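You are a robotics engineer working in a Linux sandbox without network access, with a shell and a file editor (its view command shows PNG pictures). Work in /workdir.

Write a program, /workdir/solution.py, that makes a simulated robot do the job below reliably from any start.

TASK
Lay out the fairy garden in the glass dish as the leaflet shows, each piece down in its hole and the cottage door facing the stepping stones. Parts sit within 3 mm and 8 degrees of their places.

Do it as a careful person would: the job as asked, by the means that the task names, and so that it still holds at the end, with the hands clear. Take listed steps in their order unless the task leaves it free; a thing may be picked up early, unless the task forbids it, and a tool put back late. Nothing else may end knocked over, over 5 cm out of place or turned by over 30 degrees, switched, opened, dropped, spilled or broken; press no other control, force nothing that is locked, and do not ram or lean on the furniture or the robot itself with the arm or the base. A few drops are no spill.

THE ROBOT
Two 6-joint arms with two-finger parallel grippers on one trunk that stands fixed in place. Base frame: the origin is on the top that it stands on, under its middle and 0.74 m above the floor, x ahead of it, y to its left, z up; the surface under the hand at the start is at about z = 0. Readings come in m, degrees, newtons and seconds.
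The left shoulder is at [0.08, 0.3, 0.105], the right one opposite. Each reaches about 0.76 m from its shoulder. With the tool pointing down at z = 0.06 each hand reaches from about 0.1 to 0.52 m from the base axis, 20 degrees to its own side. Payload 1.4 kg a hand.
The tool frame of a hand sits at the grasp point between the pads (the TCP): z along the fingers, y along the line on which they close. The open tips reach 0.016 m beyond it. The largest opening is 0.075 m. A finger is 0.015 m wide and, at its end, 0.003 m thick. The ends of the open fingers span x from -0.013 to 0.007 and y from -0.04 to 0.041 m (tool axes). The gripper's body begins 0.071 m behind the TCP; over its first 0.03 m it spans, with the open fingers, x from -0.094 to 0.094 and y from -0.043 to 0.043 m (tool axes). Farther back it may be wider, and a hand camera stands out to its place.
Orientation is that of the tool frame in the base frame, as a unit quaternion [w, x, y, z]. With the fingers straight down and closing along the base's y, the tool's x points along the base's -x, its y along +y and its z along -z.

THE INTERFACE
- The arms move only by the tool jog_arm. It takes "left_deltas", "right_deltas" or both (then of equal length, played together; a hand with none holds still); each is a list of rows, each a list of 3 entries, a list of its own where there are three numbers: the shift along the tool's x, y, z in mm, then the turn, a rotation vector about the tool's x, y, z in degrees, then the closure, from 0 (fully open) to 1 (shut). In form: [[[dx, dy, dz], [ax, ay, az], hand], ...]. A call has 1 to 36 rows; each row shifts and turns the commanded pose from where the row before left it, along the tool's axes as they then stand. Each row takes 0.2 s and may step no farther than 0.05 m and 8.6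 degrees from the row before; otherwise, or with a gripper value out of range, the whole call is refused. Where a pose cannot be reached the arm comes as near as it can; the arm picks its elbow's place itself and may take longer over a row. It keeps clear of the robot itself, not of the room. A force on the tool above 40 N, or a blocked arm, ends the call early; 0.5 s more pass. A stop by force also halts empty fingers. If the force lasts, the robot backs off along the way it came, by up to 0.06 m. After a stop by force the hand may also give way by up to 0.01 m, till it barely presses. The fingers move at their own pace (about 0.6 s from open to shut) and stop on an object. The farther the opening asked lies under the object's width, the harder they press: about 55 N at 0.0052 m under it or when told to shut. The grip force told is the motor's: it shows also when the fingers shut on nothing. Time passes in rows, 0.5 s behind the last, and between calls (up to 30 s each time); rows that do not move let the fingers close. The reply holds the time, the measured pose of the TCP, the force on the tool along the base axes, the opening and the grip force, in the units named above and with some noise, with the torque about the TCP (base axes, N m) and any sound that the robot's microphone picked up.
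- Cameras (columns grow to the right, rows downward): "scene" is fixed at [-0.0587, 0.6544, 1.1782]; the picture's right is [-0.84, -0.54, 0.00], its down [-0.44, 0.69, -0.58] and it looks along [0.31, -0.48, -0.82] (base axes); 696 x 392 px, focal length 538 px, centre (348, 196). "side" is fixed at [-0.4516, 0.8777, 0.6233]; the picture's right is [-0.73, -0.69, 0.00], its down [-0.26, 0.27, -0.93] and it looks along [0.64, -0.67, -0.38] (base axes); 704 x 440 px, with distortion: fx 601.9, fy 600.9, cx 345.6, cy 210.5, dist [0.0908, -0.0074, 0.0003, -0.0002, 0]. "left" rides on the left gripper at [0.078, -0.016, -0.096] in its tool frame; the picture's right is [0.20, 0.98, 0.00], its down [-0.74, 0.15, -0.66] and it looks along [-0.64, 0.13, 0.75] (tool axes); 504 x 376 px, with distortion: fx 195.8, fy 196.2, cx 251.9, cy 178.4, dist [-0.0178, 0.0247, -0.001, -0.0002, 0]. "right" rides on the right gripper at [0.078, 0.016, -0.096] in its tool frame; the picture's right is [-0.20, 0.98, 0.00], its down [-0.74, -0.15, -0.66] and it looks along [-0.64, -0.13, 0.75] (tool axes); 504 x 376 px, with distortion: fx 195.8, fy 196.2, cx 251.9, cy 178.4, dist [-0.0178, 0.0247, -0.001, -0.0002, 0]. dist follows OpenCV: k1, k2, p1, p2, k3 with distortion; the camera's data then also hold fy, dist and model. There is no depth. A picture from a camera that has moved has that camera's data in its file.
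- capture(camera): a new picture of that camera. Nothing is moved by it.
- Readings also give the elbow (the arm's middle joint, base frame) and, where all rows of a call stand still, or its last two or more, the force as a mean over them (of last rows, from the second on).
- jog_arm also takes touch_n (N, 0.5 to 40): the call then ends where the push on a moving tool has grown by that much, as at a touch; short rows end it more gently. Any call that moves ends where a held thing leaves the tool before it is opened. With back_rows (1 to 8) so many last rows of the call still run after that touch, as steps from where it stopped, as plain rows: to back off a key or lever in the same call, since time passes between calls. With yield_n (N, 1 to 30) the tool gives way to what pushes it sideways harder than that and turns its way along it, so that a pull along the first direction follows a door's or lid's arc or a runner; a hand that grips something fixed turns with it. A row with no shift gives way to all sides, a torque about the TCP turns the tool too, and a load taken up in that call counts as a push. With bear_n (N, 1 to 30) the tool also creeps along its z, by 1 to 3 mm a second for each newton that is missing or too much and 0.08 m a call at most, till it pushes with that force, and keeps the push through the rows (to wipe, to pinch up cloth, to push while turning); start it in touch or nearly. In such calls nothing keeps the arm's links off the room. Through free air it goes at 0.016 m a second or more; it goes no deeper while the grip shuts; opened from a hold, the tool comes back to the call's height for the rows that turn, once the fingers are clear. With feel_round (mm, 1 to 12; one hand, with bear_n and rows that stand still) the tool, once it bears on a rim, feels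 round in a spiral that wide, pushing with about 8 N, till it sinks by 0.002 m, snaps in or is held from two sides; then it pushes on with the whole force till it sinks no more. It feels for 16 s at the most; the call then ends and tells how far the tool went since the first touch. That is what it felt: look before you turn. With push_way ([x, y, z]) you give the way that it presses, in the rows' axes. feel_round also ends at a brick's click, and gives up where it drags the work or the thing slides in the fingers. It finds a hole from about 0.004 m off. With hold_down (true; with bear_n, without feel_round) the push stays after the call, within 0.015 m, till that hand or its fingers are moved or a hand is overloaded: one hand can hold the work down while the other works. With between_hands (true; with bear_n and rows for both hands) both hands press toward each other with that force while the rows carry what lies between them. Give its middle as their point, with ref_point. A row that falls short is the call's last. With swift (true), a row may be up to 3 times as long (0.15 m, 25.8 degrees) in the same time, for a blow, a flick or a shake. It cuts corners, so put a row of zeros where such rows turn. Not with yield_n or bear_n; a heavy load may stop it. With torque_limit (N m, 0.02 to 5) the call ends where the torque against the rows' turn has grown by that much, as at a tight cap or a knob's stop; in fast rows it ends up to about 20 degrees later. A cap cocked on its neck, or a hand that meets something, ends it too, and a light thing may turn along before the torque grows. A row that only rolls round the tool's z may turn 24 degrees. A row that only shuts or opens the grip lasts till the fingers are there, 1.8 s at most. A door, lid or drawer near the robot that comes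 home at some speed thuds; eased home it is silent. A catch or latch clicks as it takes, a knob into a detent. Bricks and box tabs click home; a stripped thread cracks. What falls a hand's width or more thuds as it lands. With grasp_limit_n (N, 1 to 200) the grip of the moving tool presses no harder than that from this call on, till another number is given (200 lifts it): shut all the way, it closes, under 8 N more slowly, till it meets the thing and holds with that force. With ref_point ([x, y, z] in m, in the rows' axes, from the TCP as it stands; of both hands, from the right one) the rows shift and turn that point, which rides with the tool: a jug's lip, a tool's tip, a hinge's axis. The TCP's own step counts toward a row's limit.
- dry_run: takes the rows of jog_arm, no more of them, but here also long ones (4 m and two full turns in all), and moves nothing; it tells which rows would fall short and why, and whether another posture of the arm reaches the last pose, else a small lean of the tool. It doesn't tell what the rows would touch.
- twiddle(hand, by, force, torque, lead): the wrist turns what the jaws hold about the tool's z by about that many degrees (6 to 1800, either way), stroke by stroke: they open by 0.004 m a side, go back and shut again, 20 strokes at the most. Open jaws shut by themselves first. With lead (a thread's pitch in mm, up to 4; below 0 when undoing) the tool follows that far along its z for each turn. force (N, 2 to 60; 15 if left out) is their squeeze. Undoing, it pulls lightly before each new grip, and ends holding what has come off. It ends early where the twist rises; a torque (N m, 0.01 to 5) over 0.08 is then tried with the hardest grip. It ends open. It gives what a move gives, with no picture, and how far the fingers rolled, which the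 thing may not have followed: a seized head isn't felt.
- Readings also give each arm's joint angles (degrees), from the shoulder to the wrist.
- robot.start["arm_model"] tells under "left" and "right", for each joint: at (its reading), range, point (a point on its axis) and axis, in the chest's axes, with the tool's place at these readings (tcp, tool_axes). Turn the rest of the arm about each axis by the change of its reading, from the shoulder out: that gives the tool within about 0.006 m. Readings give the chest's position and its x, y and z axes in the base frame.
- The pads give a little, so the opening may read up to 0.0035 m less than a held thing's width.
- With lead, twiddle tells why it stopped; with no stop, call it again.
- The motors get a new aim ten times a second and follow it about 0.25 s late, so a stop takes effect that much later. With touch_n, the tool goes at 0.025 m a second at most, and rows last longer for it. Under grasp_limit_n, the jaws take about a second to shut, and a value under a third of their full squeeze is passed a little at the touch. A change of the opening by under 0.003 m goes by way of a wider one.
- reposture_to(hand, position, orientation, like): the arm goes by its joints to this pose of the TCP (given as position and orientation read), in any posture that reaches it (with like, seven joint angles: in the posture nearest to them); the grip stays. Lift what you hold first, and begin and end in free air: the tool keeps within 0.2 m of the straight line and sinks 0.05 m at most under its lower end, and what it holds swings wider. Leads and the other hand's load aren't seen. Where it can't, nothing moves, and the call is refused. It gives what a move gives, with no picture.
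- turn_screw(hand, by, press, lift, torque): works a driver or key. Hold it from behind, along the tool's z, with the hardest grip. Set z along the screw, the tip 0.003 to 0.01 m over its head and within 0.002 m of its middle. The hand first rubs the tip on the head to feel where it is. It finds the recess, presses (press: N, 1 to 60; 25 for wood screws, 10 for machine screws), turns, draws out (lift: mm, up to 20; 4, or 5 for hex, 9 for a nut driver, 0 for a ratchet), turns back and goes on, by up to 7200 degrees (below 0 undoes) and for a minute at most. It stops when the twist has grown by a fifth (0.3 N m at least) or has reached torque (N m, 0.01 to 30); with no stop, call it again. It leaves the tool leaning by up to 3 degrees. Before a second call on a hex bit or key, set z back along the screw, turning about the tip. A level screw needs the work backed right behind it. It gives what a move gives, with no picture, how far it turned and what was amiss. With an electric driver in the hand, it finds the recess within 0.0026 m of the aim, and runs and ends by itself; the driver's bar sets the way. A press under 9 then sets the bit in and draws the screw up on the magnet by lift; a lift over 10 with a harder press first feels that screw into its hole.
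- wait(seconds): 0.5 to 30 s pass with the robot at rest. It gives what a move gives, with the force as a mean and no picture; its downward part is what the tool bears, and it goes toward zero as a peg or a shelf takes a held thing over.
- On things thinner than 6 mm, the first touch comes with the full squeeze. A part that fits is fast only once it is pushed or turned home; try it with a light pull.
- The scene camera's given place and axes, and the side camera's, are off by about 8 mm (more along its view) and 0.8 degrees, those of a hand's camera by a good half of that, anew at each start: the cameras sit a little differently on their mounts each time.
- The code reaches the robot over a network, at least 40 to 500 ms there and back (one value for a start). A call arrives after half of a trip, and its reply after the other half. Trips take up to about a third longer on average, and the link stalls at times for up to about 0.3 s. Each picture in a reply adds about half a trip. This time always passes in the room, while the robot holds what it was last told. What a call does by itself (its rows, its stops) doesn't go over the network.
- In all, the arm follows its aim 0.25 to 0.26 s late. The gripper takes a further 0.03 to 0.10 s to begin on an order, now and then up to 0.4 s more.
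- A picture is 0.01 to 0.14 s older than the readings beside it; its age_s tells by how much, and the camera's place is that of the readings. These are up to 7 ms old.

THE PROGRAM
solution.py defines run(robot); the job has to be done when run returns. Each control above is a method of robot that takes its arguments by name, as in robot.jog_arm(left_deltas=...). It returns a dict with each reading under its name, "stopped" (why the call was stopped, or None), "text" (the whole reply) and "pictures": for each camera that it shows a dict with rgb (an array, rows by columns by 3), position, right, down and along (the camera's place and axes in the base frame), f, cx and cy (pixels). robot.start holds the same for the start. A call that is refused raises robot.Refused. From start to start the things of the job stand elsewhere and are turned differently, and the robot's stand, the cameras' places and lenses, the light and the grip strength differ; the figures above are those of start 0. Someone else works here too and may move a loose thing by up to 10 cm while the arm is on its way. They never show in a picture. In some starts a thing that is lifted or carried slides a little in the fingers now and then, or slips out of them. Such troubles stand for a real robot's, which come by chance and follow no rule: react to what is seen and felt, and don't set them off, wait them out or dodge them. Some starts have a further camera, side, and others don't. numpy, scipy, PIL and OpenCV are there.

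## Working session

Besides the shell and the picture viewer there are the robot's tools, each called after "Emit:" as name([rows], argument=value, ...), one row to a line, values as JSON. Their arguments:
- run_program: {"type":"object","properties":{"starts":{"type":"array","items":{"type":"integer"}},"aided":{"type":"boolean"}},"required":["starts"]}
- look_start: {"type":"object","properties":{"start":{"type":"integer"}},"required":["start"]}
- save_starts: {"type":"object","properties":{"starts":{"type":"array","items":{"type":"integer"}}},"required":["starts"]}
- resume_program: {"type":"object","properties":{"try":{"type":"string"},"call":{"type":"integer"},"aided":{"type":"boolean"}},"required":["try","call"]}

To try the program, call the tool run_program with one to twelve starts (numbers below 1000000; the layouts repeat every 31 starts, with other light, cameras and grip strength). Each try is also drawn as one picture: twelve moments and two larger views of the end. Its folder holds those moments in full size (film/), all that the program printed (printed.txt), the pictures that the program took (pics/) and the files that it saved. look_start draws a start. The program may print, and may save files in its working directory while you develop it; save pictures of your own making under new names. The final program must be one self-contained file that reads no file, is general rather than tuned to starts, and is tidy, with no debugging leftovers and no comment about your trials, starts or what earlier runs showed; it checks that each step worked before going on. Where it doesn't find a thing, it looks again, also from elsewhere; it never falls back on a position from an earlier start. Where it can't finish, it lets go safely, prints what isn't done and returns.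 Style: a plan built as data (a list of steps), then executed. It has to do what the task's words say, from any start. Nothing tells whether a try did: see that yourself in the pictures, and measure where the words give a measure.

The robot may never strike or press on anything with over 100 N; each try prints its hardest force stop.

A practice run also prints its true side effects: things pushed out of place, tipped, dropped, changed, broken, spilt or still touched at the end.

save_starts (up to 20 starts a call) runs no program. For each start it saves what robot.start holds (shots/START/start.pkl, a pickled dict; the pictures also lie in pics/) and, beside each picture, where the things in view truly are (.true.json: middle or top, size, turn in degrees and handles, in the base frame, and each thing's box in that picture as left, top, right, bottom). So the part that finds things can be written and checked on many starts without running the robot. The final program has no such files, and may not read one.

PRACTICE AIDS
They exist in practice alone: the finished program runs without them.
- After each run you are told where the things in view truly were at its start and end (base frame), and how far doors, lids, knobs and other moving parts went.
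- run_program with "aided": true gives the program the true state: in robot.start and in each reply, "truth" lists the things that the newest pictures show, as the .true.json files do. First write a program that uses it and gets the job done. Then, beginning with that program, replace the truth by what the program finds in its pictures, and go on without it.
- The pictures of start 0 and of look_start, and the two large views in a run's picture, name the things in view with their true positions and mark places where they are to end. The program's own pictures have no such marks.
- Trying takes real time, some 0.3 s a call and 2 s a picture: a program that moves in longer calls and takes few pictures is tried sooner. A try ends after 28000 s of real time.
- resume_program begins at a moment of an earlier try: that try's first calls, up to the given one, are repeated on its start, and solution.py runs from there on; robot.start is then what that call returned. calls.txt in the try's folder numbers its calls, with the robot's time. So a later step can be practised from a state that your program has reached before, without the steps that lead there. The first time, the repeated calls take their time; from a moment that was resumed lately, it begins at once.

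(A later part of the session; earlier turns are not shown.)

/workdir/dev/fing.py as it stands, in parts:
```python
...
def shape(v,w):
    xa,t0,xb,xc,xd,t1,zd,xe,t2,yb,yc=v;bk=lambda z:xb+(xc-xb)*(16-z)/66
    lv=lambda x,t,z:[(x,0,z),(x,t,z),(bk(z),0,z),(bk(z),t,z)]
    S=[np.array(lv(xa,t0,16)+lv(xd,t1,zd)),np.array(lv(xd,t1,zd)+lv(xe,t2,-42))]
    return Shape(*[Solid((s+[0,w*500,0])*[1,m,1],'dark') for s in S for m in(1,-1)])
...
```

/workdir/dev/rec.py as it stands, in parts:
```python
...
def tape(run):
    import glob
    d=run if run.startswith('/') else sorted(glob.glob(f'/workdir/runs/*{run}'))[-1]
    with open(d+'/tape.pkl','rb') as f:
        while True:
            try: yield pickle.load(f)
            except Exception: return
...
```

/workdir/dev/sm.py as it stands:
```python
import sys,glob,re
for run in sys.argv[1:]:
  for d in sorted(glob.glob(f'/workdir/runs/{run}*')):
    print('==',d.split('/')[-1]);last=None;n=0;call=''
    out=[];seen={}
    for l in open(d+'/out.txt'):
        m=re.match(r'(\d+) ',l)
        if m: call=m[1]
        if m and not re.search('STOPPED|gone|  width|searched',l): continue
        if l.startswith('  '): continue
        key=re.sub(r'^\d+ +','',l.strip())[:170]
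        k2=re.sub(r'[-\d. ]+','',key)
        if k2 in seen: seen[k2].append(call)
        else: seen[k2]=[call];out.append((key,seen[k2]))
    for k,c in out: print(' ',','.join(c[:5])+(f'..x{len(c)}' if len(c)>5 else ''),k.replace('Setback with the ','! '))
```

Emit:
run_program(starts=[125,137,138,141,160,161,143,146,150,152,154,156], aided=true)

```text
start 125: the program ran to its end; ended at 861 s after 574 calls; force stops 0; side effects: none; picture: runs/039_start125/film.png
truly, at the start (base frame, m): planting dish middle [0.131, 0.536, 0.028], turned 171.0 degrees; stepping stone middle [0.299, 0.845, 0.008], turned 161.0 degrees; stepping stone middle [0.244, 0.795, 0.008], turned 65.0 degrees; toy pond middle [0.341, 0.72, 0.008], turned 174.0 degrees; moss plug middle [0.365, 0.879, 0.018], turned 84.0 degrees; toy cottage middle [0.275, 0.382, 0.021], turned 149.0 degrees; button fern middle [0.333, 0.644, 0.041], turned 117.0 degrees; button fern middle [0.198, 0.702, 0.041], turned -78.0 degrees; red toadstool middle [0.124, 0.193, 0.023], turned -50.0 degrees; red toadstool middle [0.373, 0.134, 0.023], turned -71.0 degrees; yellow toadstool middle [0.219, 0.15, 0.021], turned 5.0 degrees; picket fence middle [0.245, 0.089, 0.03], turned -17.0 degrees; picket fence middle [0.235, 0.056, 0.03], turned -17.0 degrees; cottage roof middle [0.34, 0.298, 0.021], turned -173.0 degrees; chimney pot middle [0.161, -0.027, 0.01], turned 26.0 degrees; glass tube middle [0.345, -0.223, 0.066], turned -90.0 degrees
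truly, at the end (base frame, m): planting dish middle [0.131, 0.536, 0.028], turned 171.0 degrees; stepping stone middle [0.141, 0.575, 0.052], turned 157.0 degrees; stepping stone middle [0.127, 0.536, 0.052], turned 119.0 degrees; toy pond middle [0.057, 0.572, 0.052], turned 136.0 degrees; moss plug middle [0.23, 0.545, 0.058], turned 67.0 degrees; toy cottage middle [0.123, 0.486, 0.063], turned 171.0 degrees; button fern middle [0.217, 0.469, 0.075], turned -137.0 degrees; button fern middle [0.029, 0.499, 0.075], turned 53.0 degrees; red toadstool middle [0.182, 0.564, 0.059], turned 23.0 degrees; red toadstool middle [0.176, 0.514, 0.059], turned -16.0 degrees; yellow toadstool middle [0.081, 0.525, 0.059], turned 129.0 degrees; picket fence middle [0.085, 0.618, 0.059], turned -9.0 degrees; picket fence middle [0.204, 0.599, 0.059], turned 171.0 degrees; cottage roof middle [0.123, 0.485, 0.097], turned -9.0 degrees; chimney pot middle [0.123, 0.485, 0.116], turned -125.0 degrees; stand base middle [0.235, -0.42, 0.012], turned -90.0 degrees

start 137: the program ran to its end; ended at 868 s after 739 calls; force stops 0; side effects: none; picture: runs/039_start137/film.png
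truly, at the start (base frame, m): planting dish middle [0.255, 0.1, 0.028], turned -90.0 degrees; stepping stone middle [0.116, 0.147, 0.008], turned -59.0 degrees; stepping stone middle [0.489, 0.476, 0.008], turned -59.0 degrees; toy pond middle [0.277, 0.403, 0.008], turned -15.0 degrees; moss plug middle [0.395, 0.044, 0.018], turned 171.0 degrees; toy cottage middle [0.236, -0.318, 0.021], turned 46.0 degrees; button fern middle [0.363, 0.398, 0.041], turned -100.0 degrees; button fern middle [0.185, 0.334, 0.041], turned 104.0 degrees; red toadstool middle [0.152, -0.112, 0.023], turned 88.0 degrees; red toadstool middle [0.394, -0.013, 0.023], turned 60.0 degrees; yellow toadstool middle [0.435, -0.303, 0.023], turned -48.0 degrees; picket fence middle [0.334, -0.22, 0.03], turned 5.0 degrees; picket fence middle [0.338, -0.255, 0.03], turned 5.0 degrees; cottage roof middle [0.089, -0.141, 0.021], turned 37.0 degrees; chimney pot middle [-0.013, 0.07, 0.01], turned -28.0 degrees; glass tube middle [0.345, -0.397, 0.066], turned -90.0 degrees
truly, at the end (base frame, m): planting dish middle [0.255, 0.1, 0.028], turned -90.0 degrees; stepping stone middle [0.256, 0.096, 0.052], turned 44.0 degrees; stepping stone middle [0.215, 0.102, 0.052], turned -72.0 degrees; toy pond middle [0.231, 0.022, 0.052], turned 112.0 degrees; moss plug middle [0.229, 0.196, 0.058], turned -159.0 degrees; toy cottage middle [0.306, 0.1, 0.063], turned -90.0 degrees; button fern middle [0.307, 0.194, 0.075], turned -162.0 degrees; button fern middle [0.306, 0.006, 0.075], turned 4.0 degrees; red toadstool middle [0.219, 0.146, 0.059], turned 154.0 degrees; red toadstool middle [0.269, 0.147, 0.059], turned 74.0 degrees; yellow toadstool middle [0.273, 0.052, 0.059], turned 55.0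 degrees; picket fence middle [0.181, 0.162, 0.059], turned 90.0 degrees; picket fence middle [0.18, 0.042, 0.059], turned 90.0 degrees; cottage roof middle [0.306, 0.1, 0.097], turned 90.0 degrees; chimney pot middle [0.306, 0.101, 0.116], turned 49.0 degrees; glass tube middle [0.345, -0.397, 0.066], turned -90.0 degrees

start 138: the program ran to its end; ended at 897 s after 616 calls; force stops 0; side effects: none; picture: runs/039_start138/film.png
truly, at the start (base frame, m): planting dish middle [0.305, 0.2, 0.028], turned -90.0 degrees; stepping stone middle [0.501, 0.466, 0.008], turned 108.0 degrees; stepping stone middle [0.419, 0.495, 0.008], turned 13.0 degrees; toy pond middle [0.368, 0.427, 0.008], turned -25.0 degrees; moss plug middle [0.144, 0.206, 0.018], turned 103.0 degrees; toy cottage middle [0.451, 0.148, 0.021], turned -138.0 degrees; button fern middle [0.449, 0.313, 0.041], turned -97.0 degrees; button fern middle [0.233, 0.528, 0.041], turned -119.0 degrees; red toadstool middle [0.494, -0.163, 0.023], turned -62.0 degrees; red toadstool middle [0.206, -0.21, 0.023], turned -143.0 degrees; yellow toadstool middle [0.446, 0.07, 0.023], turned 96.0 degrees; picket fence middle [0.371, -0.107, 0.03], turned 0.0 degrees; picket fence middle [0.371, -0.142, 0.03], turned 0.0 degrees; cottage roof middle [0.157, 0.031, 0.021], turned -13.0 degrees; chimney pot middle [0.236, -0.047, 0.01], turned -116.0 degrees; glass tube middle [0.395, -0.297, 0.066], turned -90.0 degrees
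truly, at the end (base frame, m): planting dish middle [0.305, 0.2, 0.028], turned -90.0 degrees; stepping stone middle [0.304, 0.195, 0.052], turned 27.0 degrees; stepping stone middle [0.265, 0.203, 0.052], turned -76.0 degrees; toy pond middle [0.28, 0.123, 0.052], turned -95.0 degrees; moss plug middle [0.28, 0.296, 0.058], turned -178.0 degrees; toy cottage middle [0.355, 0.2, 0.063], turned -90.0 degrees; button fern middle [0.357, 0.105, 0.075], turned -54.0 degrees; button fern middle [0.357, 0.295, 0.075], turned -179.0 degrees; red toadstool middle [0.32, 0.248, 0.059], turned -82.0 degrees; red toadstool middle [0.269, 0.246, 0.059], turned 71.0 degrees; yellow toadstool middle [0.323, 0.153, 0.059], turned -104.0 degrees; picket fence middle [0.231, 0.262, 0.059], turned 90.0 degrees; picket fence middle [0.23, 0.142, 0.059], turned 90.0 degrees; cottage roof middle [0.354, 0.2, 0.097], turned 90.0 degrees; chimney pot middle [0.354, 0.2, 0.116], turned -76.0 degrees; oak upright middle [0.265, -0.385, 0.064], turned -90.0 degrees

start 141: the program ran to its end; ended at 982 s after 668 calls; force stops 0; side effects: none; picture: runs/039_start141/film.png
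truly, at the start (base frame, m): planting dish middle [0.314, 0.129, 0.028], turned -94.0 degrees; stepping stone middle [0.422, 0.434, 0.008], turned -11.0 degrees; stepping stone middle [0.279, 0.41, 0.008], turned 151.0 degrees; moss plug middle [0.347, 0.349, 0.018], turned -67.0 degrees; toy cottage middle [0.109, 0.081, 0.021], turned -121.0 degrees; button fern middle [0.463, 0.5, 0.041], turned 140.0 degrees; button fern middle [0.201, 0.444, 0.041], turned -124.0 degrees; red toadstool middle [0.445, 0.194, 0.023], turned 91.0 degrees; red toadstool middle [0.3, -0.272, 0.023], turned 96.0 degrees; yellow toadstool middle [0.309, -0.327, 0.023], turned 82.0 degrees; picket fence middle [0.384, -0.206, 0.03], turned -7.0 degrees; picket fence middle [0.38, -0.241, 0.03], turned -7.0 degrees; cottage roof middle [0.294, -0.114, 0.021], turned 13.0 degrees; chimney pot middle [0.21, -0.38, 0.01], turned 178.0 degrees; glass tube middle [0.395, -0.397, 0.066], turned -90.0 degrees; glass tube middle [0.395, -0.441, 0.066], turned -90.0 degrees
truly, at the end (base frame, m): planting dish middle [0.314, 0.129, 0.028], turned -94.0 degrees; stepping stone middle [0.274, 0.134, 0.052], turned 41.0 degrees; stepping stone middle [0.314, 0.124, 0.052], turned 94.0 degrees; toy pond middle [0.284, 0.053, 0.052], turned 74.0 degrees; moss plug middle [0.295, 0.226, 0.058], turned -8.0 degrees; toy cottage middle [0.365, 0.126, 0.063], turned -94.0 degrees; button fern middle [0.373, 0.22, 0.075], turned -158.0 degrees; button fern middle [0.36, 0.03, 0.075], turned 82.0 degrees; red toadstool middle [0.281, 0.177, 0.059], turned 70.0 degrees; red toadstool middle [0.332, 0.176, 0.059], turned -45.0 degrees; yellow toadstool middle [0.33, 0.08, 0.059], turned 39.0 degrees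; picket fence middle [0.244, 0.196, 0.059], turned 86.0 degrees; picket fence middle [0.236, 0.077, 0.059], turned 86.0 degrees; cottage roof middle [0.364, 0.126, 0.097], turned 86.0 degrees; chimney pot middle [0.363, 0.126, 0.116], turned -103.0 degrees; oak upright middle [0.265, -0.485, 0.064], turned -90.0 degrees

start 160: the program ran to its end; ended at 815 s after 655 calls; force stops 0; side effects: none; picture: runs/039_start160/film.png
truly, at the start (base frame, m): planting dish middle [0.255, 0.1, 0.028], turned -90.0 degrees; stepping stone middle [0.148, 0.336, 0.008], turned -147.0 degrees; stepping stone middle [0.255, 0.44, 0.008], turned -58.0 degrees; toy pond middle [0.406, 0.207, 0.008], turned 178.0 degrees; moss plug middle [0.156, 0.453, 0.018], turned 169.0 degrees; toy cottage middle [0.115, 0.158, 0.021], turned 71.0 degrees; button fern middle [0.396, 0.112, 0.041], turned -63.0 degrees; button fern middle [0.347, 0.406, 0.041], turned -38.0 degrees; red toadstool middle [0.172, -0.124, 0.023], turned -51.0 degrees; red toadstool middle [0.186, -0.227, 0.023], turned 180.0 degrees; yellow toadstool middle [0.408, 0.04, 0.023], turned 110.0 degrees; picket fence middle [0.282, -0.227, 0.03], turned -30.0 degrees; picket fence middle [0.264, -0.257, 0.03], turned -30.0 degrees; cottage roof middle [0.033, -0.12, 0.021], turned -130.0 degrees; chimney pot middle [0.108, -0.37, 0.01], turned 49.0 degrees; glass tube middle [0.345, -0.397, 0.066], turned -90.0 degrees
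truly, at the end (base frame, m): planting dish middle [0.255, 0.1, 0.028], turned -90.0 degrees; stepping stone middle [0.255, 0.095, 0.052], turned -179.0 degrees; stepping stone middle [0.214, 0.103, 0.052], turned -155.0 degrees; toy pond middle [0.23, 0.021, 0.052], turned 29.0 degrees; moss plug middle [0.229, 0.197, 0.058], turned -3.0 degrees; toy cottage middle [0.305, 0.1, 0.063], turned -90.0 degrees; button fern middle [0.307, 0.005, 0.075], turned -11.0 degrees; button fern middle [0.307, 0.194, 0.075], turned -87.0 degrees; red toadstool middle [0.269, 0.148, 0.059], turned -3.0 degrees; red toadstool middle [0.22, 0.146, 0.059], turned -72.0 degrees; yellow toadstool middle [0.273, 0.051, 0.059], turned 99.0 degrees; picket fence middle [0.18, 0.161, 0.059], turned 90.0 degrees; picket fence middle [0.181, 0.041, 0.059], turned -90.0 degrees; cottage roof middle [0.304, 0.1, 0.097], turned -90.0 degrees; chimney pot middle [0.305, 0.1, 0.116], turned -38.0 degrees; glass tube middle [0.345, -0.397, 0.066], turned -90.0 degrees

start 161: the program ran to its end; ended at 771 s after 607 calls; force stops 0; side effects: none; picture: runs/039_start161/film.png
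truly, at the start (base frame, m): planting dish middle [0.305, 0.1, 0.028], turned -90.0 degrees; stepping stone middle [0.365, 0.288, 0.008], turned -4.0 degrees; stepping stone middle [0.431, 0.374, 0.008], turned 52.0 degrees; toy pond middle [0.269, 0.371, 0.008], turned 161.0 degrees; moss plug middle [0.174, 0.385, 0.018], turned -38.0 degrees; toy cottage middle [0.155, 0.061, 0.021], turned 16.0 degrees; button fern middle [0.513, 0.413, 0.041], turned 31.0 degrees; button fern middle [0.316, 0.48, 0.041], turned -142.0 degrees; red toadstool middle [0.271, -0.297, 0.023], turned 5.0 degrees; red toadstool middle [0.111, -0.177, 0.023], turned 41.0 degrees; yellow toadstool middle [0.32, -0.381, 0.023], turned -164.0 degrees; picket fence middle [0.401, -0.249, 0.03], turned 1.0 degrees; picket fence middle [0.401, -0.284, 0.03], turned 1.0 degrees; cottage roof middle [0.213, -0.322, 0.021], turned -101.0 degrees; chimney pot middle [0.443, 0.005, 0.01], turned -143.0 degrees; glass tube middle [0.395, -0.397, 0.066], turned -90.0 degrees
truly, at the end (base frame, m): planting dish middle [0.305, 0.1, 0.028], turned -90.0 degrees; stepping stone middle [0.305, 0.097, 0.052], turned -95.0 degrees; stepping stone middle [0.266, 0.103, 0.052], turned 135.0 degrees; toy pond middle [0.28, 0.023, 0.052], turned 104.0 degrees; moss plug middle [0.279, 0.195, 0.058], turned -41.0 degrees; toy cottage middle [0.355, 0.1, 0.063], turned -90.0 degrees; button fern middle [0.356, 0.006, 0.075], turned -33.0 degrees; button fern middle [0.356, 0.195, 0.075], turned 171.0 degrees; red toadstool middle [0.269, 0.146, 0.059], turned 170.0 degrees; red toadstool middle [0.319, 0.148, 0.059], turned 97.0 degrees; yellow toadstool middle [0.323, 0.052, 0.059], turned 32.0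 degrees; picket fence middle [0.23, 0.162, 0.059], turned 90.0 degrees; picket fence middle [0.23, 0.042, 0.059], turned 90.0 degrees; cottage roof middle [0.355, 0.101, 0.097], turned 90.0 degrees; chimney pot middle [0.355, 0.101, 0.116], turned 169.0 degrees; oak upright middle [0.265, -0.485, 0.064], turned -90.0 degrees

start 143: the program ran to its end; ended at 1138 s after 640 calls; force stops 0; side effects: none; picture: runs/039_start143/film.png
truly, at the start (base frame, m): planting dish middle [0.317, 0.218, 0.028], turned -85.0 degrees; stepping stone middle [0.354, 0.413, 0.008], turned 176.0 degrees; stepping stone middle [0.121, 0.143, 0.008], turned 11.0 degrees; toy pond middle [0.355, 0.515, 0.008], turned 149.0 degrees; moss plug middle [0.166, 0.375, 0.018], turned 61.0 degrees; toy cottage middle [0.206, 0.031, 0.021], turned 138.0 degrees; button fern middle [0.505, 0.53, 0.041], turned -33.0 degrees; button fern middle [0.179, 0.543, 0.041], turned -42.0 degrees; red toadstool middle [0.548, -0.044, 0.023], turned -169.0 degrees; red toadstool middle [0.354, 0.037, 0.023], turned -148.0 degrees; yellow toadstool middle [0.225, -0.054, 0.023], turned -74.0 degrees; picket fence middle [0.421, -0.164, 0.03], turned 1.0 degrees; picket fence middle [0.422, -0.199, 0.03], turned 1.0 degrees; cottage roof middle [0.081, -0.072, 0.021], turned -51.0 degrees; chimney pot middle [0.14, 0.061, 0.01], turned 4.0 degrees; glass tube middle [0.395, -0.297, 0.066], turned -90.0 degrees
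truly, at the end (base frame, m): planting dish middle [0.317, 0.218, 0.028], turned -85.0 degrees; stepping stone middle [0.277, 0.217, 0.052], turned 91.0 degrees; stepping stone middle [0.318, 0.215, 0.052], turned 32.0 degrees; toy pond middle [0.299, 0.139, 0.052], turned 70.0 degrees; moss plug middle [0.282, 0.312, 0.058], turned 44.0 degrees; toy cottage middle [0.367, 0.223, 0.063], turned -85.0 degrees; button fern middle [0.378, 0.128, 0.075], turned 78.0 degrees; button fern middle [0.36, 0.319, 0.075], turned -24.0 degrees; red toadstool middle [0.277, 0.261, 0.059], turned 170.0 degrees; red toadstool middle [0.327, 0.268, 0.059], turned 56.0 degrees; yellow toadstool middle [0.339, 0.173, 0.059], turned -143.0 degrees; picket fence middle [0.236, 0.273, 0.059], turned 95.0 degrees; picket fence middle [0.248, 0.153, 0.059], turned 95.0 degrees; cottage roof middle [0.367, 0.224, 0.097], turned 95.0 degrees; chimney pot middle [0.368, 0.224, 0.116], turned 68.0 degrees; oak upright middle [0.265, -0.385, 0.064], turned -90.0 degrees

start 146: the program ran to its end; ended at 1210 s after 751 calls; force stops 0; side effects: none; picture: runs/039_start146/film.png
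truly, at the start (base frame, m): planting dish middle [0.333, 0.209, 0.028], turned -94.0 degrees; stepping stone middle [0.501, 0.393, 0.008], turned -157.0 degrees; stepping stone middle [0.179, 0.245, 0.008], turned 75.0 degrees; toy pond middle [0.425, 0.438, 0.008], turned -169.0 degrees; moss plug middle [0.317, 0.444, 0.018], turned 70.0 degrees; toy cottage middle [0.557, -0.147, 0.021], turned 162.0 degrees; button fern middle [0.374, 0.598, 0.041], turned -69.0 degrees; button fern middle [0.149, 0.407, 0.041], turned 78.0 degrees; red toadstool middle [0.198, -0.088, 0.023], turned 81.0 degrees; red toadstool middle [0.235, -0.16, 0.023], turned 35.0 degrees; yellow toadstool middle [0.261, 0.007, 0.023], turned -5.0 degrees; picket fence middle [0.334, -0.193, 0.03], turned 2.0 degrees; picket fence middle [0.335, -0.228, 0.03], turned 2.0 degrees; cottage roof middle [0.11, -0.09, 0.021], turned -65.0 degrees; chimney pot middle [0.24, -0.053, 0.01], turned 14.0 degrees; glass tube middle [0.395, -0.297, 0.066], turned -90.0 degrees
truly, at the end (base frame, m): planting dish middle [0.333, 0.209, 0.028], turned -94.0 degrees; stepping stone middle [0.293, 0.214, 0.052], turned 110.0 degrees; stepping stone middle [0.333, 0.204, 0.052], turned 160.0 degrees; toy pond middle [0.303, 0.132, 0.052], turned 135.0 degrees; moss plug middle [0.314, 0.305, 0.058], turned 102.0 degrees; toy cottage middle [0.635, -0.159, 0.018], turned 136.0 degrees; button fern middle [0.392, 0.299, 0.075], turned 172.0 degrees; button fern middle [0.379, 0.109, 0.075], turned 75.0 degrees; red toadstool middle [0.3, 0.256, 0.059], turned 106.0 degrees; red toadstool middle [0.351, 0.255, 0.059], turned -10.0 degrees; yellow toadstool middle [0.348, 0.159, 0.059], turned 22.0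 degrees; picket fence middle [0.262, 0.275, 0.059], turned 86.0 degrees; picket fence middle [0.255, 0.155, 0.059], turned 86.0 degrees; cottage roof middle [0.11, -0.09, 0.021], turned -65.0 degrees; chimney pot middle [0.24, -0.053, 0.01], turned 14.0 degrees; oak upright middle [0.265, -0.385, 0.064], turned -90.0 degrees

start 150: the program ran to its end; ended at 912 s after 646 calls; force stops 0; side effects: none; picture: runs/039_start150/film.png
truly, at the start (base frame, m): planting dish middle [0.287, 0.09, 0.028], turned 90.0 degrees; stepping stone middle [0.46, 0.342, 0.008], turned -101.0 degrees; stepping stone middle [0.323, 0.398, 0.008], turned -160.0 degrees; toy pond middle [0.232, 0.346, 0.008], turned 105.0 degrees; moss plug middle [0.434, 0.272, 0.018], turned -175.0 degrees; toy cottage middle [0.18, -0.348, 0.021], turned -21.0 degrees; button fern middle [0.304, 0.506, 0.041], turned -45.0 degrees; button fern middle [0.114, 0.474, 0.041], turned -145.0 degrees; red toadstool middle [0.432, 0.11, 0.023], turned 44.0 degrees; red toadstool middle [0.05, -0.086, 0.023], turned -79.0 degrees; yellow toadstool middle [0.271, -0.109, 0.023], turned 103.0 degrees; picket fence middle [0.435, -0.222, 0.03], turned 6.0 degrees; picket fence middle [0.439, -0.257, 0.03], turned 6.0 degrees; cottage roof middle [0.562, -0.3, 0.021], turned -5.0 degrees; chimney pot middle [0.33, -0.178, 0.01], turned 66.0 degrees; glass tube middle [0.395, -0.397, 0.066], turned -90.0 degrees
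truly, at the end (base frame, m): planting dish middle [0.287, 0.09, 0.028], turned 90.0 degrees; stepping stone middle [0.327, 0.086, 0.052], turned 163.0 degrees; stepping stone middle [0.288, 0.093, 0.052], turned 135.0 degrees; toy pond middle [0.313, 0.167, 0.052], turned 54.0 degrees; moss plug middle [0.313, -0.006, 0.058], turned 156.0 degrees; toy cottage middle [0.238, 0.09, 0.063], turned 90.0 degrees; button fern middle [0.236, 0.185, 0.075], turned -48.0 degrees; button fern middle [0.234, -0.005, 0.075], turned 83.0 degrees; red toadstool middle [0.323, 0.044, 0.059], turned 140.0 degrees; red toadstool middle [0.273, 0.042, 0.059], turned -110.0 degrees; yellow toadstool middle [0.27, 0.138, 0.059], turned -16.0 degrees; picket fence middle [0.362, 0.147, 0.059], turned -90.0 degrees; picket fence middle [0.362, 0.028, 0.059], turned 90.0 degrees; cottage roof middle [0.237, 0.09, 0.097], turned -90.0 degrees; chimney pot middle [0.238, 0.09, 0.116], turned 104.0 degrees; oak upright middle [0.265, -0.485, 0.064], turned -90.0 degrees

start 152: the program ran to its end; ended at 1123 s after 900 calls; force stops 0; side effects: none; picture: runs/039_start152/film.png
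truly, at the start (base frame, m): planting dish middle [0.291, 0.084, 0.028], turned -89.0 degrees; stepping stone middle [0.338, 0.332, 0.008], turned 171.0 degrees; stepping stone middle [0.406, 0.282, 0.008], turned 50.0 degrees; toy pond middle [0.476, 0.501, 0.008], turned 71.0 degrees; moss plug middle [0.14, 0.15, 0.018], turned -73.0 degrees; toy cottage middle [0.447, 0.078, 0.021], turned 70.0 degrees; button fern middle [0.338, 0.274, 0.041], turned -75.0 degrees; button fern middle [0.445, 0.384, 0.041], turned 128.0 degrees; red toadstool middle [0.282, -0.358, 0.023], turned -159.0 degrees; red toadstool middle [0.291, -0.231, 0.023], turned -94.0 degrees; yellow toadstool middle [0.479, -0.221, 0.023], turned -66.0 degrees; picket fence middle [0.392, -0.224, 0.03], turned 3.0 degrees; picket fence middle [0.394, -0.258, 0.03], turned 3.0 degrees; cottage roof middle [0.173, -0.238, 0.021], turned 102.0 degrees; chimney pot middle [0.054, -0.094, 0.01], turned 0.0 degrees; glass tube middle [0.395, -0.397, 0.066], turned -90.0 degrees
truly, at the end (base frame, m): planting dish middle [0.291, 0.084, 0.028], turned -89.0 degrees; stepping stone middle [0.251, 0.087, 0.052], turned 72.0 degrees; stepping stone middle [0.292, 0.08, 0.052], turned 8.0 degrees; toy pond middle [0.268, 0.006, 0.052], turned -115.0 degrees; moss plug middle [0.264, 0.18, 0.058], turned 133.0 degrees; toy cottage middle [0.342, 0.085, 0.063], turned -89.0 degrees; button fern middle [0.345, -0.01, 0.075], turned -71.0 degrees; button fern middle [0.341, 0.18, 0.075], turned 87.0 degrees; red toadstool middle [0.255, 0.13, 0.059], turned -23.0 degrees; red toadstool middle [0.304, 0.132, 0.059], turned 30.0 degrees; yellow toadstool middle [0.31, 0.037, 0.059], turned -54.0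 degrees; picket fence middle [0.216, 0.145, 0.059], turned 91.0 degrees; picket fence middle [0.218, 0.025, 0.059], turned 91.0 degrees; cottage roof middle [0.342, 0.085, 0.097], turned -89.0 degrees; chimney pot middle [0.342, 0.084, 0.116], turned 101.0 degrees; oak upright middle [0.265, -0.485, 0.064], turned -90.0 degrees

start 154: the program ran to its end; ended at 759 s after 613 calls; force stops 0; side effects: none; picture: runs/039_start154/film.png
truly, at the start (base frame, m): planting dish middle [0.34, -0.016, 0.028], turned -85.0 degrees; stepping stone middle [0.43, 0.16, 0.008], turned -147.0 degrees; stepping stone middle [0.173, 0.027, 0.008], turned 121.0 degrees; toy pond middle [0.406, 0.381, 0.008], turned 173.0 degrees; moss plug middle [0.428, 0.278, 0.018], turned 57.0 degrees; toy cottage middle [0.594, -0.376, 0.021], turned -173.0 degrees; button fern middle [0.118, 0.173, 0.041], turned 17.0 degrees; button fern middle [0.16, 0.345, 0.041], turned 45.0 degrees; red toadstool middle [0.22, -0.385, 0.023], turned -127.0 degrees; red toadstool middle [0.354, -0.183, 0.01], turned 131.0 degrees; yellow toadstool middle [0.554, -0.279, 0.023], turned -98.0 degrees; picket fence middle [0.42, -0.325, 0.03], turned 2.0 degrees; picket fence middle [0.421, -0.36, 0.03], turned 2.0 degrees; cottage roof middle [0.185, -0.07, 0.021], turned 138.0 degrees; chimney pot middle [0.229, -0.234, 0.01], turned 140.0 degrees; ornament holder middle [0.419, -0.275, 0.01], turned -88.0 degrees
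truly, at the end (base frame, m): planting dish middle [0.34, -0.016, 0.028], turned -85.0 degrees; stepping stone middle [0.299, -0.017, 0.052], turned 101.0 degrees; stepping stone middle [0.339, -0.02, 0.052], turned 107.0 degrees; toy pond middle [0.32, -0.096, 0.052], turned -10.0 degrees; moss plug middle [0.305, 0.077, 0.058], turned -1.0 degrees; toy cottage middle [0.39, -0.012, 0.063], turned -85.0 degrees; button fern middle [0.398, -0.107, 0.075], turned 24.0 degrees; button fern middle [0.384, 0.084, 0.075], turned 39.0 degrees; red toadstool middle [0.3, 0.027, 0.059], turned 6.0 degrees; red toadstool middle [0.35, 0.033, 0.059], turned -17.0 degrees; yellow toadstool middle [0.362, -0.062, 0.059], turned -83.0 degrees; picket fence middle [0.259, 0.04, 0.059], turned -85.0 degrees; picket fence middle [0.269, -0.08, 0.059], turned 94.0 degrees; cottage roof middle [0.391, -0.013, 0.097], turned 95.0 degrees; chimney pot middle [0.391, -0.013, 0.116], turned -165.0 degrees; glass tube middle [0.395, -0.497, 0.066], turned -90.0 degrees

start 156: the program ran to its end; ended at 782 s after 601 calls; force stops 0; side effects: none; picture: runs/039_start156/film.png
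truly, at the start (base frame, m): planting dish middle [0.131, 0.536, 0.028], turned 171.0 degrees; stepping stone middle [0.299, 0.845, 0.008], turned 161.0 degrees; stepping stone middle [0.244, 0.795, 0.008], turned 65.0 degrees; toy pond middle [0.341, 0.72, 0.008], turned 174.0 degrees; moss plug middle [0.365, 0.879, 0.018], turned 84.0 degrees; toy cottage middle [0.275, 0.382, 0.021], turned 149.0 degrees; button fern middle [0.333, 0.644, 0.041], turned 117.0 degrees; button fern middle [0.198, 0.702, 0.041], turned -78.0 degrees; red toadstool middle [0.124, 0.193, 0.023], turned -50.0 degrees; red toadstool middle [0.373, 0.134, 0.023], turned -71.0 degrees; yellow toadstool middle [0.219, 0.15, 0.021], turned 5.0 degrees; picket fence middle [0.245, 0.089, 0.03], turned -17.0 degrees; picket fence middle [0.235, 0.056, 0.03], turned -17.0 degrees; cottage roof middle [0.34, 0.298, 0.021], turned -173.0 degrees; chimney pot middle [0.161, -0.027, 0.01], turned 26.0 degrees; glass tube middle [0.345, -0.223, 0.066], turned -90.0 degrees
truly, at the end (base frame, m): planting dish middle [0.131, 0.536, 0.028], turned 171.0 degrees; stepping stone middle [0.141, 0.575, 0.052], turned 133.0 degrees; stepping stone middle [0.127, 0.537, 0.052], turned -111.0 degrees; toy pond middle [0.058, 0.572, 0.052], turned 48.0 degrees; moss plug middle [0.23, 0.547, 0.058], turned 165.0 degrees; toy cottage middle [0.123, 0.486, 0.063], turned 171.0 degrees; button fern middle [0.217, 0.47, 0.075], turned -137.0 degrees; button fern middle [0.029, 0.499, 0.075], turned -100.0 degrees; red toadstool middle [0.182, 0.563, 0.059], turned 29.0 degrees; red toadstool middle [0.176, 0.514, 0.059], turned -11.0 degrees; yellow toadstool middle [0.081, 0.525, 0.059], turned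 133.0 degrees; picket fence middle [0.085, 0.619, 0.059], turned -9.0 degrees; picket fence middle [0.204, 0.6, 0.059], turned 171.0 degrees; cottage roof middle [0.124, 0.485, 0.097], turned -9.0 degrees; chimney pot middle [0.124, 0.486, 0.116], turned -122.0 degrees; stand base middle [0.235, -0.42, 0.012], turned -90.0 degrees
```

```bash
cd /workdir/dev; python sm.py 039 | cut -c1-260; grep -n "ROUTE" ../runs/039_start146/out.txt | cut -c1-120 | head -12
```

```text
== 039_start125
  375 Setback: the fern is not where it was.
  375 Looking for the fern.
  391 searched fern True | err [ 3.9 -1.9 -0.9] tilt 1/0 foot 0.034
  571 real 1218 cpu 89 MB 374
== 039_start137
  250,250 Setback: the roof can't be set down the way it is held.
  736 real 1300 cpu 114 MB 393
== 039_start138
  613 real 1251 cpu 85 MB 374
== 039_start141
  665 real 1360 cpu 99 MB 375
== 039_start143
  429,429 Setback: the fern can't be set down the way it is held.
  442 Looking for the fern.
  464 searched fern True | err [-2.4 -1.0 -1.0] tilt 0/0 foot 0.0
  637 real 1433 cpu 84 MB 371
== 039_start146
  177 STOPPED stopped in row 10 (right hand): the held thing left the tool; the commanded pose is now the measured one [] [ 44.5 -36.5  74.0 -37.2  12.0  30.9] 0.00 [454.4 -59.
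  178 Setback: the cottage slipped out of the fingers.
  178,264,280,296 Looking for the cottage.
  264,280,296,380 searched cottage True | err [-0.2 -5.9  0.3] tilt 91/90 foot 0.0
  264,280,296,380,380..x35 Setback: no hand can take the cottage where it lies.
  748 Not done: the cottage is not in its place (cottage).
  748 Not done: the roof is not in its place (cottage top).
  748 Not done: the chimney is not in its place (roof peg).
  748 real 1682 cpu 283 MB 404
== 039_start150
  177 STOPPED stopped in row 8 (right hand): the held thing left the tool; the commanded pose is now the measured one [] [ 49.1  37.3 -45.0  -4.4   1.7 -38.1] 0.00 [ 249.9 -286
  178 Setback: the cottage slipped out of the fingers.
  178 Looking for the cottage.
  202 searched cottage True | err [1.1 1.9 0.0] tilt 0/0 foot 0.0
  643 real 1237 cpu 99 MB 374
== 039_start152
  640,766 Setback: the right hand does not get the fence into its hole.
  771 Looking for the fence.
  797 searched fence True | err [-2.5  1.4 -0.2] tilt 0/0 foot 0.011
  897 real 1587 cpu 87 MB 374
== 039_start154
  610 real 1174 cpu 101 MB 374
== 039_start156
  149,149 Setback: the stone can't be set down the way it is held.
  598 real 1151 cpu 89 MB 374
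== 039_start160
  163 Setback: the cottage stands otherwise than it seemed.
  496 Setback: the fern is not where it was.
  496 Looking for the fern.
  518 searched fern True | err [-1.6 -3.4 -1.3] tilt 0/0 foot 0.034
  652 real 1214 cpu 104 MB 374
== 039_start161
  500,500 Setback: the fence can't be set down the way it is held.
  604 real 1121 cpu 86 MB 374
19:66 ROUTE pond left cost 0.0 tilt 0 width 44 pond [21.1 37.9 77.2 63.3  0.5  3.6]
33:96 ROUTE stone left cost 0.2 tilt 0 width 24 door stone [-43.6 -25.4 147.2  56.6   1.6  60.4]
50:130 ROUTE stone left cost 2.4 tilt 0 width 24 gate stone [ 16.8  46.1  63.4  68.7   0.8 -56.9]
64:159 ROUTE cottage right cost 12.3 tilt 25 width 44 None [ 13.7  52.7  48.1  64.5 -21.7 -53.6]
103:380 ROUTE yellow toadstool left cost 0.0 tilt 0 width 24 right toadstool [-55.8  29.3  85.5  63.0   2.1   0.2]
117:410 ROUTE red toadstool left cost 1.1 tilt 5 width 24 left toadstool [ -63.4   48.1   54.9   72.6    7.0 -101.6]
131:441 ROUTE red toadstool left cost 0.2 tilt 5 width 24 front toadstool [-68.9  36.2  73.2  63.9  -0.7 -32.0]
145:471 ROUTE fern left cost 1.1 tilt 0 width 36 left fern [ 49.6  38.7  72.9  66.1   0.1 -70.4]
160:509 ROUTE fern left cost 1.0 tilt 0 width 36 right fern [ 37.2 -22.9 143.3  58.1  -0.1  54.6]
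178:541 ROUTE moss left cost 1.3 tilt 5 width 36 moss [ 30.2  12.5 112.4  48.5  -0.1   1.5]
192:571 ROUTE fence right cost 11.9 tilt 20 width 52 None [ 37.4  22.1 102.9  66.1  15.8 -50.2]
221:628 ROUTE fence left cost 1.1 tilt 5 width 52 left fence [-34.1  -1.9 117.0  59.1  -0.5 -24.5]
```

```bash
cd /workdir/dev; ./lg 039_start146 159 380 'DRY|Setback: no hand' 230 | head -40; cat at.py; cat > _t.py <<'E'
from rec import *
import numpy as np
for run in ('039_start146','039_start150'):
  for i,(n,k,r) in enumerate(tape(run)):
    if 170<=i<=178 and n=='jog_arm': print(i,len(k['right_deltas']),r['time'],r['right_position'],r['right_gripper_width'],r['right_gripper_force'],r['right_contact_force'], [l for l in r['text'].splitlines() if 'sound' in l or 'thud' in l])
    if i>180: break
E
python _t.py
```

```text
159 verify 0.86 True [0.4 -0.3 0 0.2 -0.4 -0.1] | err [-0.2 0.7 -0.6] tilt 0/0 foot 044
159 ROUTE cottage right cost 12.3 tilt 25 width 44 None [13.7 52.7 48.1 64.5 -21.7 -53.6]
164 sight cottage 0.72 [0 0 0.1 -0.6 0.6 0] | err [0.4 -3.9 0.1] tilt 0/0 foot 0
165 hover 0 [1.2 -0.4 2.4] [0.3 -0.3 0.1]
166 sight cottage 0.64 [0 0 -0.2 0.2 -0.2 -0.0] | err [0.6 -4.1 0.1] tilt 0/0 foot 0
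167 hover 0 [0.2 0.4 -0.4] [-0.3 -0.1 -0.0]
169 down 0 [-0.2 -0.4 -0.1 0.7 0.8 2.9] | err [0.6 -4.1 0.1] tilt 0/0 foot 0
170 hover 0 [-0.5 0.9 -1.2] [0.1 0.2 0.1]
171 down 1 [0.2 -0.3 0 1.0 1.4 0.6] | err [0.6 -4.1 0.1] tilt 0/0 foot 0
174 held 43.50 [0 -0.4 0 -3.8 0 -2.2] | err [-0.5 -3.7 0.1] tilt 0/0 foot 0
177 STOPPED stopped in row 10 (right hand): the held thing left the tool; the commanded pose is now the measured one [] [44.5 -36.5 74.0 -37.2 12.0 30.9] 00 [454.4 -59.5 196.3] [-1.3 0.4 0]
178 regained [0.1 0.1 -0.2 0.2 -0.1 -0.2]
Setback: the cottage slipped out of the fingers.
Looking for the cottage.
198 find cottage []
264 find cottage [(0.53, 5.0, 651, -149, 18, 90), (0.48, 3.79, 649, -149, 18, 90), (0.38, 3.18, 642, -181, 21, 90), (0.31, 2.46, 623, -166, 0, 0)]
264 searched cottage True | err [-0.2 -5.9 0.3] tilt 91/90 foot 0
Looking for the cottage.
280 find cottage [(0.57, 4.07, 650, -148, 17, 90), (0.53, 3.31, 649, -148, 17, 90)]
280 searched cottage True | err [-0.6 -4.4 -0.7] tilt 90/90 foot 0
Looking for the cottage.
296 find cottage [(0.48, 3.06, 649, -147, 18, 90)]
296 searched cottage True | err [-0.7 -3.3 0.1] tilt 91/90 foot 0
Looking for the cottage.
314 find cottage []
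380 find cottage [(0.31, 4.15, 651, -149, 18, 90)]
380 searched cottage True | err [0.7 -5.0 -0.1] tilt 91/90 foot 0
380 ROUTE yellow toadstool left cost 0 tilt 0 width 24 right toadstool [-55.8 29.3 85.5 63.0 2.1 0.2]
# state of a run at a call, in the classes of the present code
from core import *
import core,types,io,contextlib,os
from rec import *
def at(run,stop):
    f=f'/workdir/tmp/at_{run}_{stop}.pkl'
    if not os.path.exists(f):
        m=sys.modules['used']=types.ModuleType('used');exec(compile(open(f'/workdir/runs/{run}/used.py').read(),'used','exec'),m.__dict__)
        R=Replay(run,stop);m._R[0]=R;got=[];init=m.Gardener.__init__
        m.Gardener.__init__=lambda s,*a:(got.append(s),init(s,*a))[1]
        try:
            with contextlib.redirect_stdout(io.StringIO()): m._run(R)
        except End: pass
        G=got[0];G.robot=None;G.route=G.route if hasattr(G.route,"grasp") else None
        for h in G.hands: h.robot=None
        pickle.dump(G,open(f,'wb'))
    sys.modules['used']=core;G=pickle.load(open(f,'rb'));W0=World([s.piece for s in PLAN])
    for t,t0 in zip(G.world.things,W0.things): t.kind=KINDS[t.name];t.__dict__={**t0.__dict__,**t.__dict__}
    G.world.__dict__={**W0.__dict__,**G.world.__dict__}
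    for h in G.hands: h.robot=types.SimpleNamespace(dry_run=lambda **k:{'text':''})
    G.tight=False
    return G
def named(G,n): return [p for p in G.world.things if n in p.name]
def show(r): return f"{r.hand.side} cost {r.cost:.1f} w{r.width/MM:.0f} {r.goal.name or (origin(goal_pose(r.goal))*1000).round()} {(r.hand.tool.joints_for(r.grasp.pose)/DEG).round()} line {r.grasp.approach}" if r.hand else 'none'
if __name__=='__main__':
    G=at(sys.argv[1],int(sys.argv[2]))
    for t in G.world.things: print(t.name,t.known,t.home,(t.centre*1000).round(),round(t.tilt/DEG))
170 5 248.7 [0.5566, -0.1495, 0.0469] 0.0609 0.0 [3.5, 1.6, 1.3] []
171 1 249.5 [0.5552, -0.1499, 0.0381] 0.0609 0.0 [4.8, 0.9, 2.0] []
172 1 250.7 [0.5527, -0.1504, 0.0329] 0.0609 0.2 [3.6, 0.3, 0.0] []
173 1 252.7 [0.5546, -0.1504, 0.0353] 0.0441 4.2 [4.1, 0.6, 0.4] []
174 1 254.1 [0.5545, -0.1504, 0.0352] 0.0435 47.3 [3.5, 0.7, 1.0] []
175 5 255.7 [0.5542, -0.1509, 0.0723] 0.0435 46.9 [-5.3, -1.5, -1.5] []
177 23 258.4 [0.4534, -0.0525, 0.1976] 0.0 39.0 [-1.3, 0.4, 0.0] ['heard: thud']
170 1 245.0 [0.183, -0.3511, 0.0406] 0.0611 0.1 [-0.5, 0.7, 1.5] []
171 1 245.8 [0.183, -0.3515, 0.0406] 0.0611 0.0 [-0.9, 0.0, -0.2] []
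172 1 247.9 [0.183, -0.3516, 0.0407] 0.0438 5.4 [-0.5, -0.2, 2.2] []
173 1 249.2 [0.183, -0.3516, 0.0407] 0.0435 51.9 [-0.4, -0.8, 1.2] []
174 5 250.8 [0.1821, -0.3519, 0.0694] 0.0435 52.5 [-0.5, 1.2, -1.7] []
177 21 253.9 [0.2534, -0.293, 0.1221] 0.0 42.3 [1.7, 2.3, 1.7] []
```

```bash
cd /workdir/dev; cat ov.py; python at.py 039_start146 296; sed -n 283,296p ../runs/039_start146/calls.txt | grep capture
```

```text
# ov.py RUN call... : the belief drawn on the captures at these calls
from at import *
run=sys.argv[1];want=[int(a) for a in sys.argv[2:]];o=[]
caps={i:(k['camera'],r) for i,(n,k,r) in enumerate(tape(run)) if n=='capture' and any(0<=i-w<12 for w in want)}
for w in want:
    i=min(c for c in caps if c>=w);side,r=caps[i];G=at(run,i);h=[h for h in G.hands if h.side==side][0]
    p=Picture(r['pictures'][side],h.camera,h.joints,fingers_shape(round(h.width/MM)))
    items=[(p.fingers,h.tool.pose)]+[(t.shape,t.pose,G.world.blockers(p,t,t.pose)) for t in G.world.things if t.known and t.name!='leaflet' and length(t.centre-origin(h.pose))<.2]
    o.append(overlay(p,items,h=60,k=4,centre=apply(h.pose,PAD[None])[0],text=str(i)))
cv2.imwrite('/workdir/tmp/v.png',np.hstack(o))
dish True False [333.0 205.0  25.0] 0
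holder True False [ 333.0 -147.0   10.0] 0
leaflet True False [600.0 143.0 132.0] 0
leaflet True False [ 602.0 -681.0  132.0] 0
pond True True [302.0 129.0  52.0] 0
roof True False [109.0 -94.0  21.0] 0
fern True False [150.0 404.0  40.0] 0
fern True False [376.0 595.0  40.0] 0
moss True False [318.0 442.0  18.0] 0
red toadstool True False [ 235.0 -165.0   23.0] 0
red toadstool True False [198.0 -92.0  23.0] 0
yellow toadstool True False [261.0   4.0  23.0] 0
cottage False False [ 634.0 -162.0   18.0] 91
chimney True False [240.0 -57.0  10.0] 0
stone True True [332.0 201.0  51.0] 1
stone True True [293.0 211.0  51.0] 0
fence True False [ 334.0 -198.0   29.0] 0
fence True False [ 335.0 -232.0   30.0] 0
283 445.1 s capture
286 447.1 s capture
289 453.2 s capture
292 460.6 s capture
295 464.4 s capture
296 464.6 s capture
```

```bash
cd /workdir/dev; cat > _t.py <<'E'
from rec import *
import numpy as np,cv2
o=[]
for i,(n,k,r) in enumerate(tape('039_start146')):
    if i in (283,286,295): 
        im=r['pictures'][k['camera']]['rgb'][...,::-1];o.append(cv2.resize(im,(int(im.shape[1]*376/im.shape[0]),376)))
    if i>296: break
cv2.imwrite('../tmp/v.png',np.hstack(o))
E
python _t.py
```

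```text
(no output)
```

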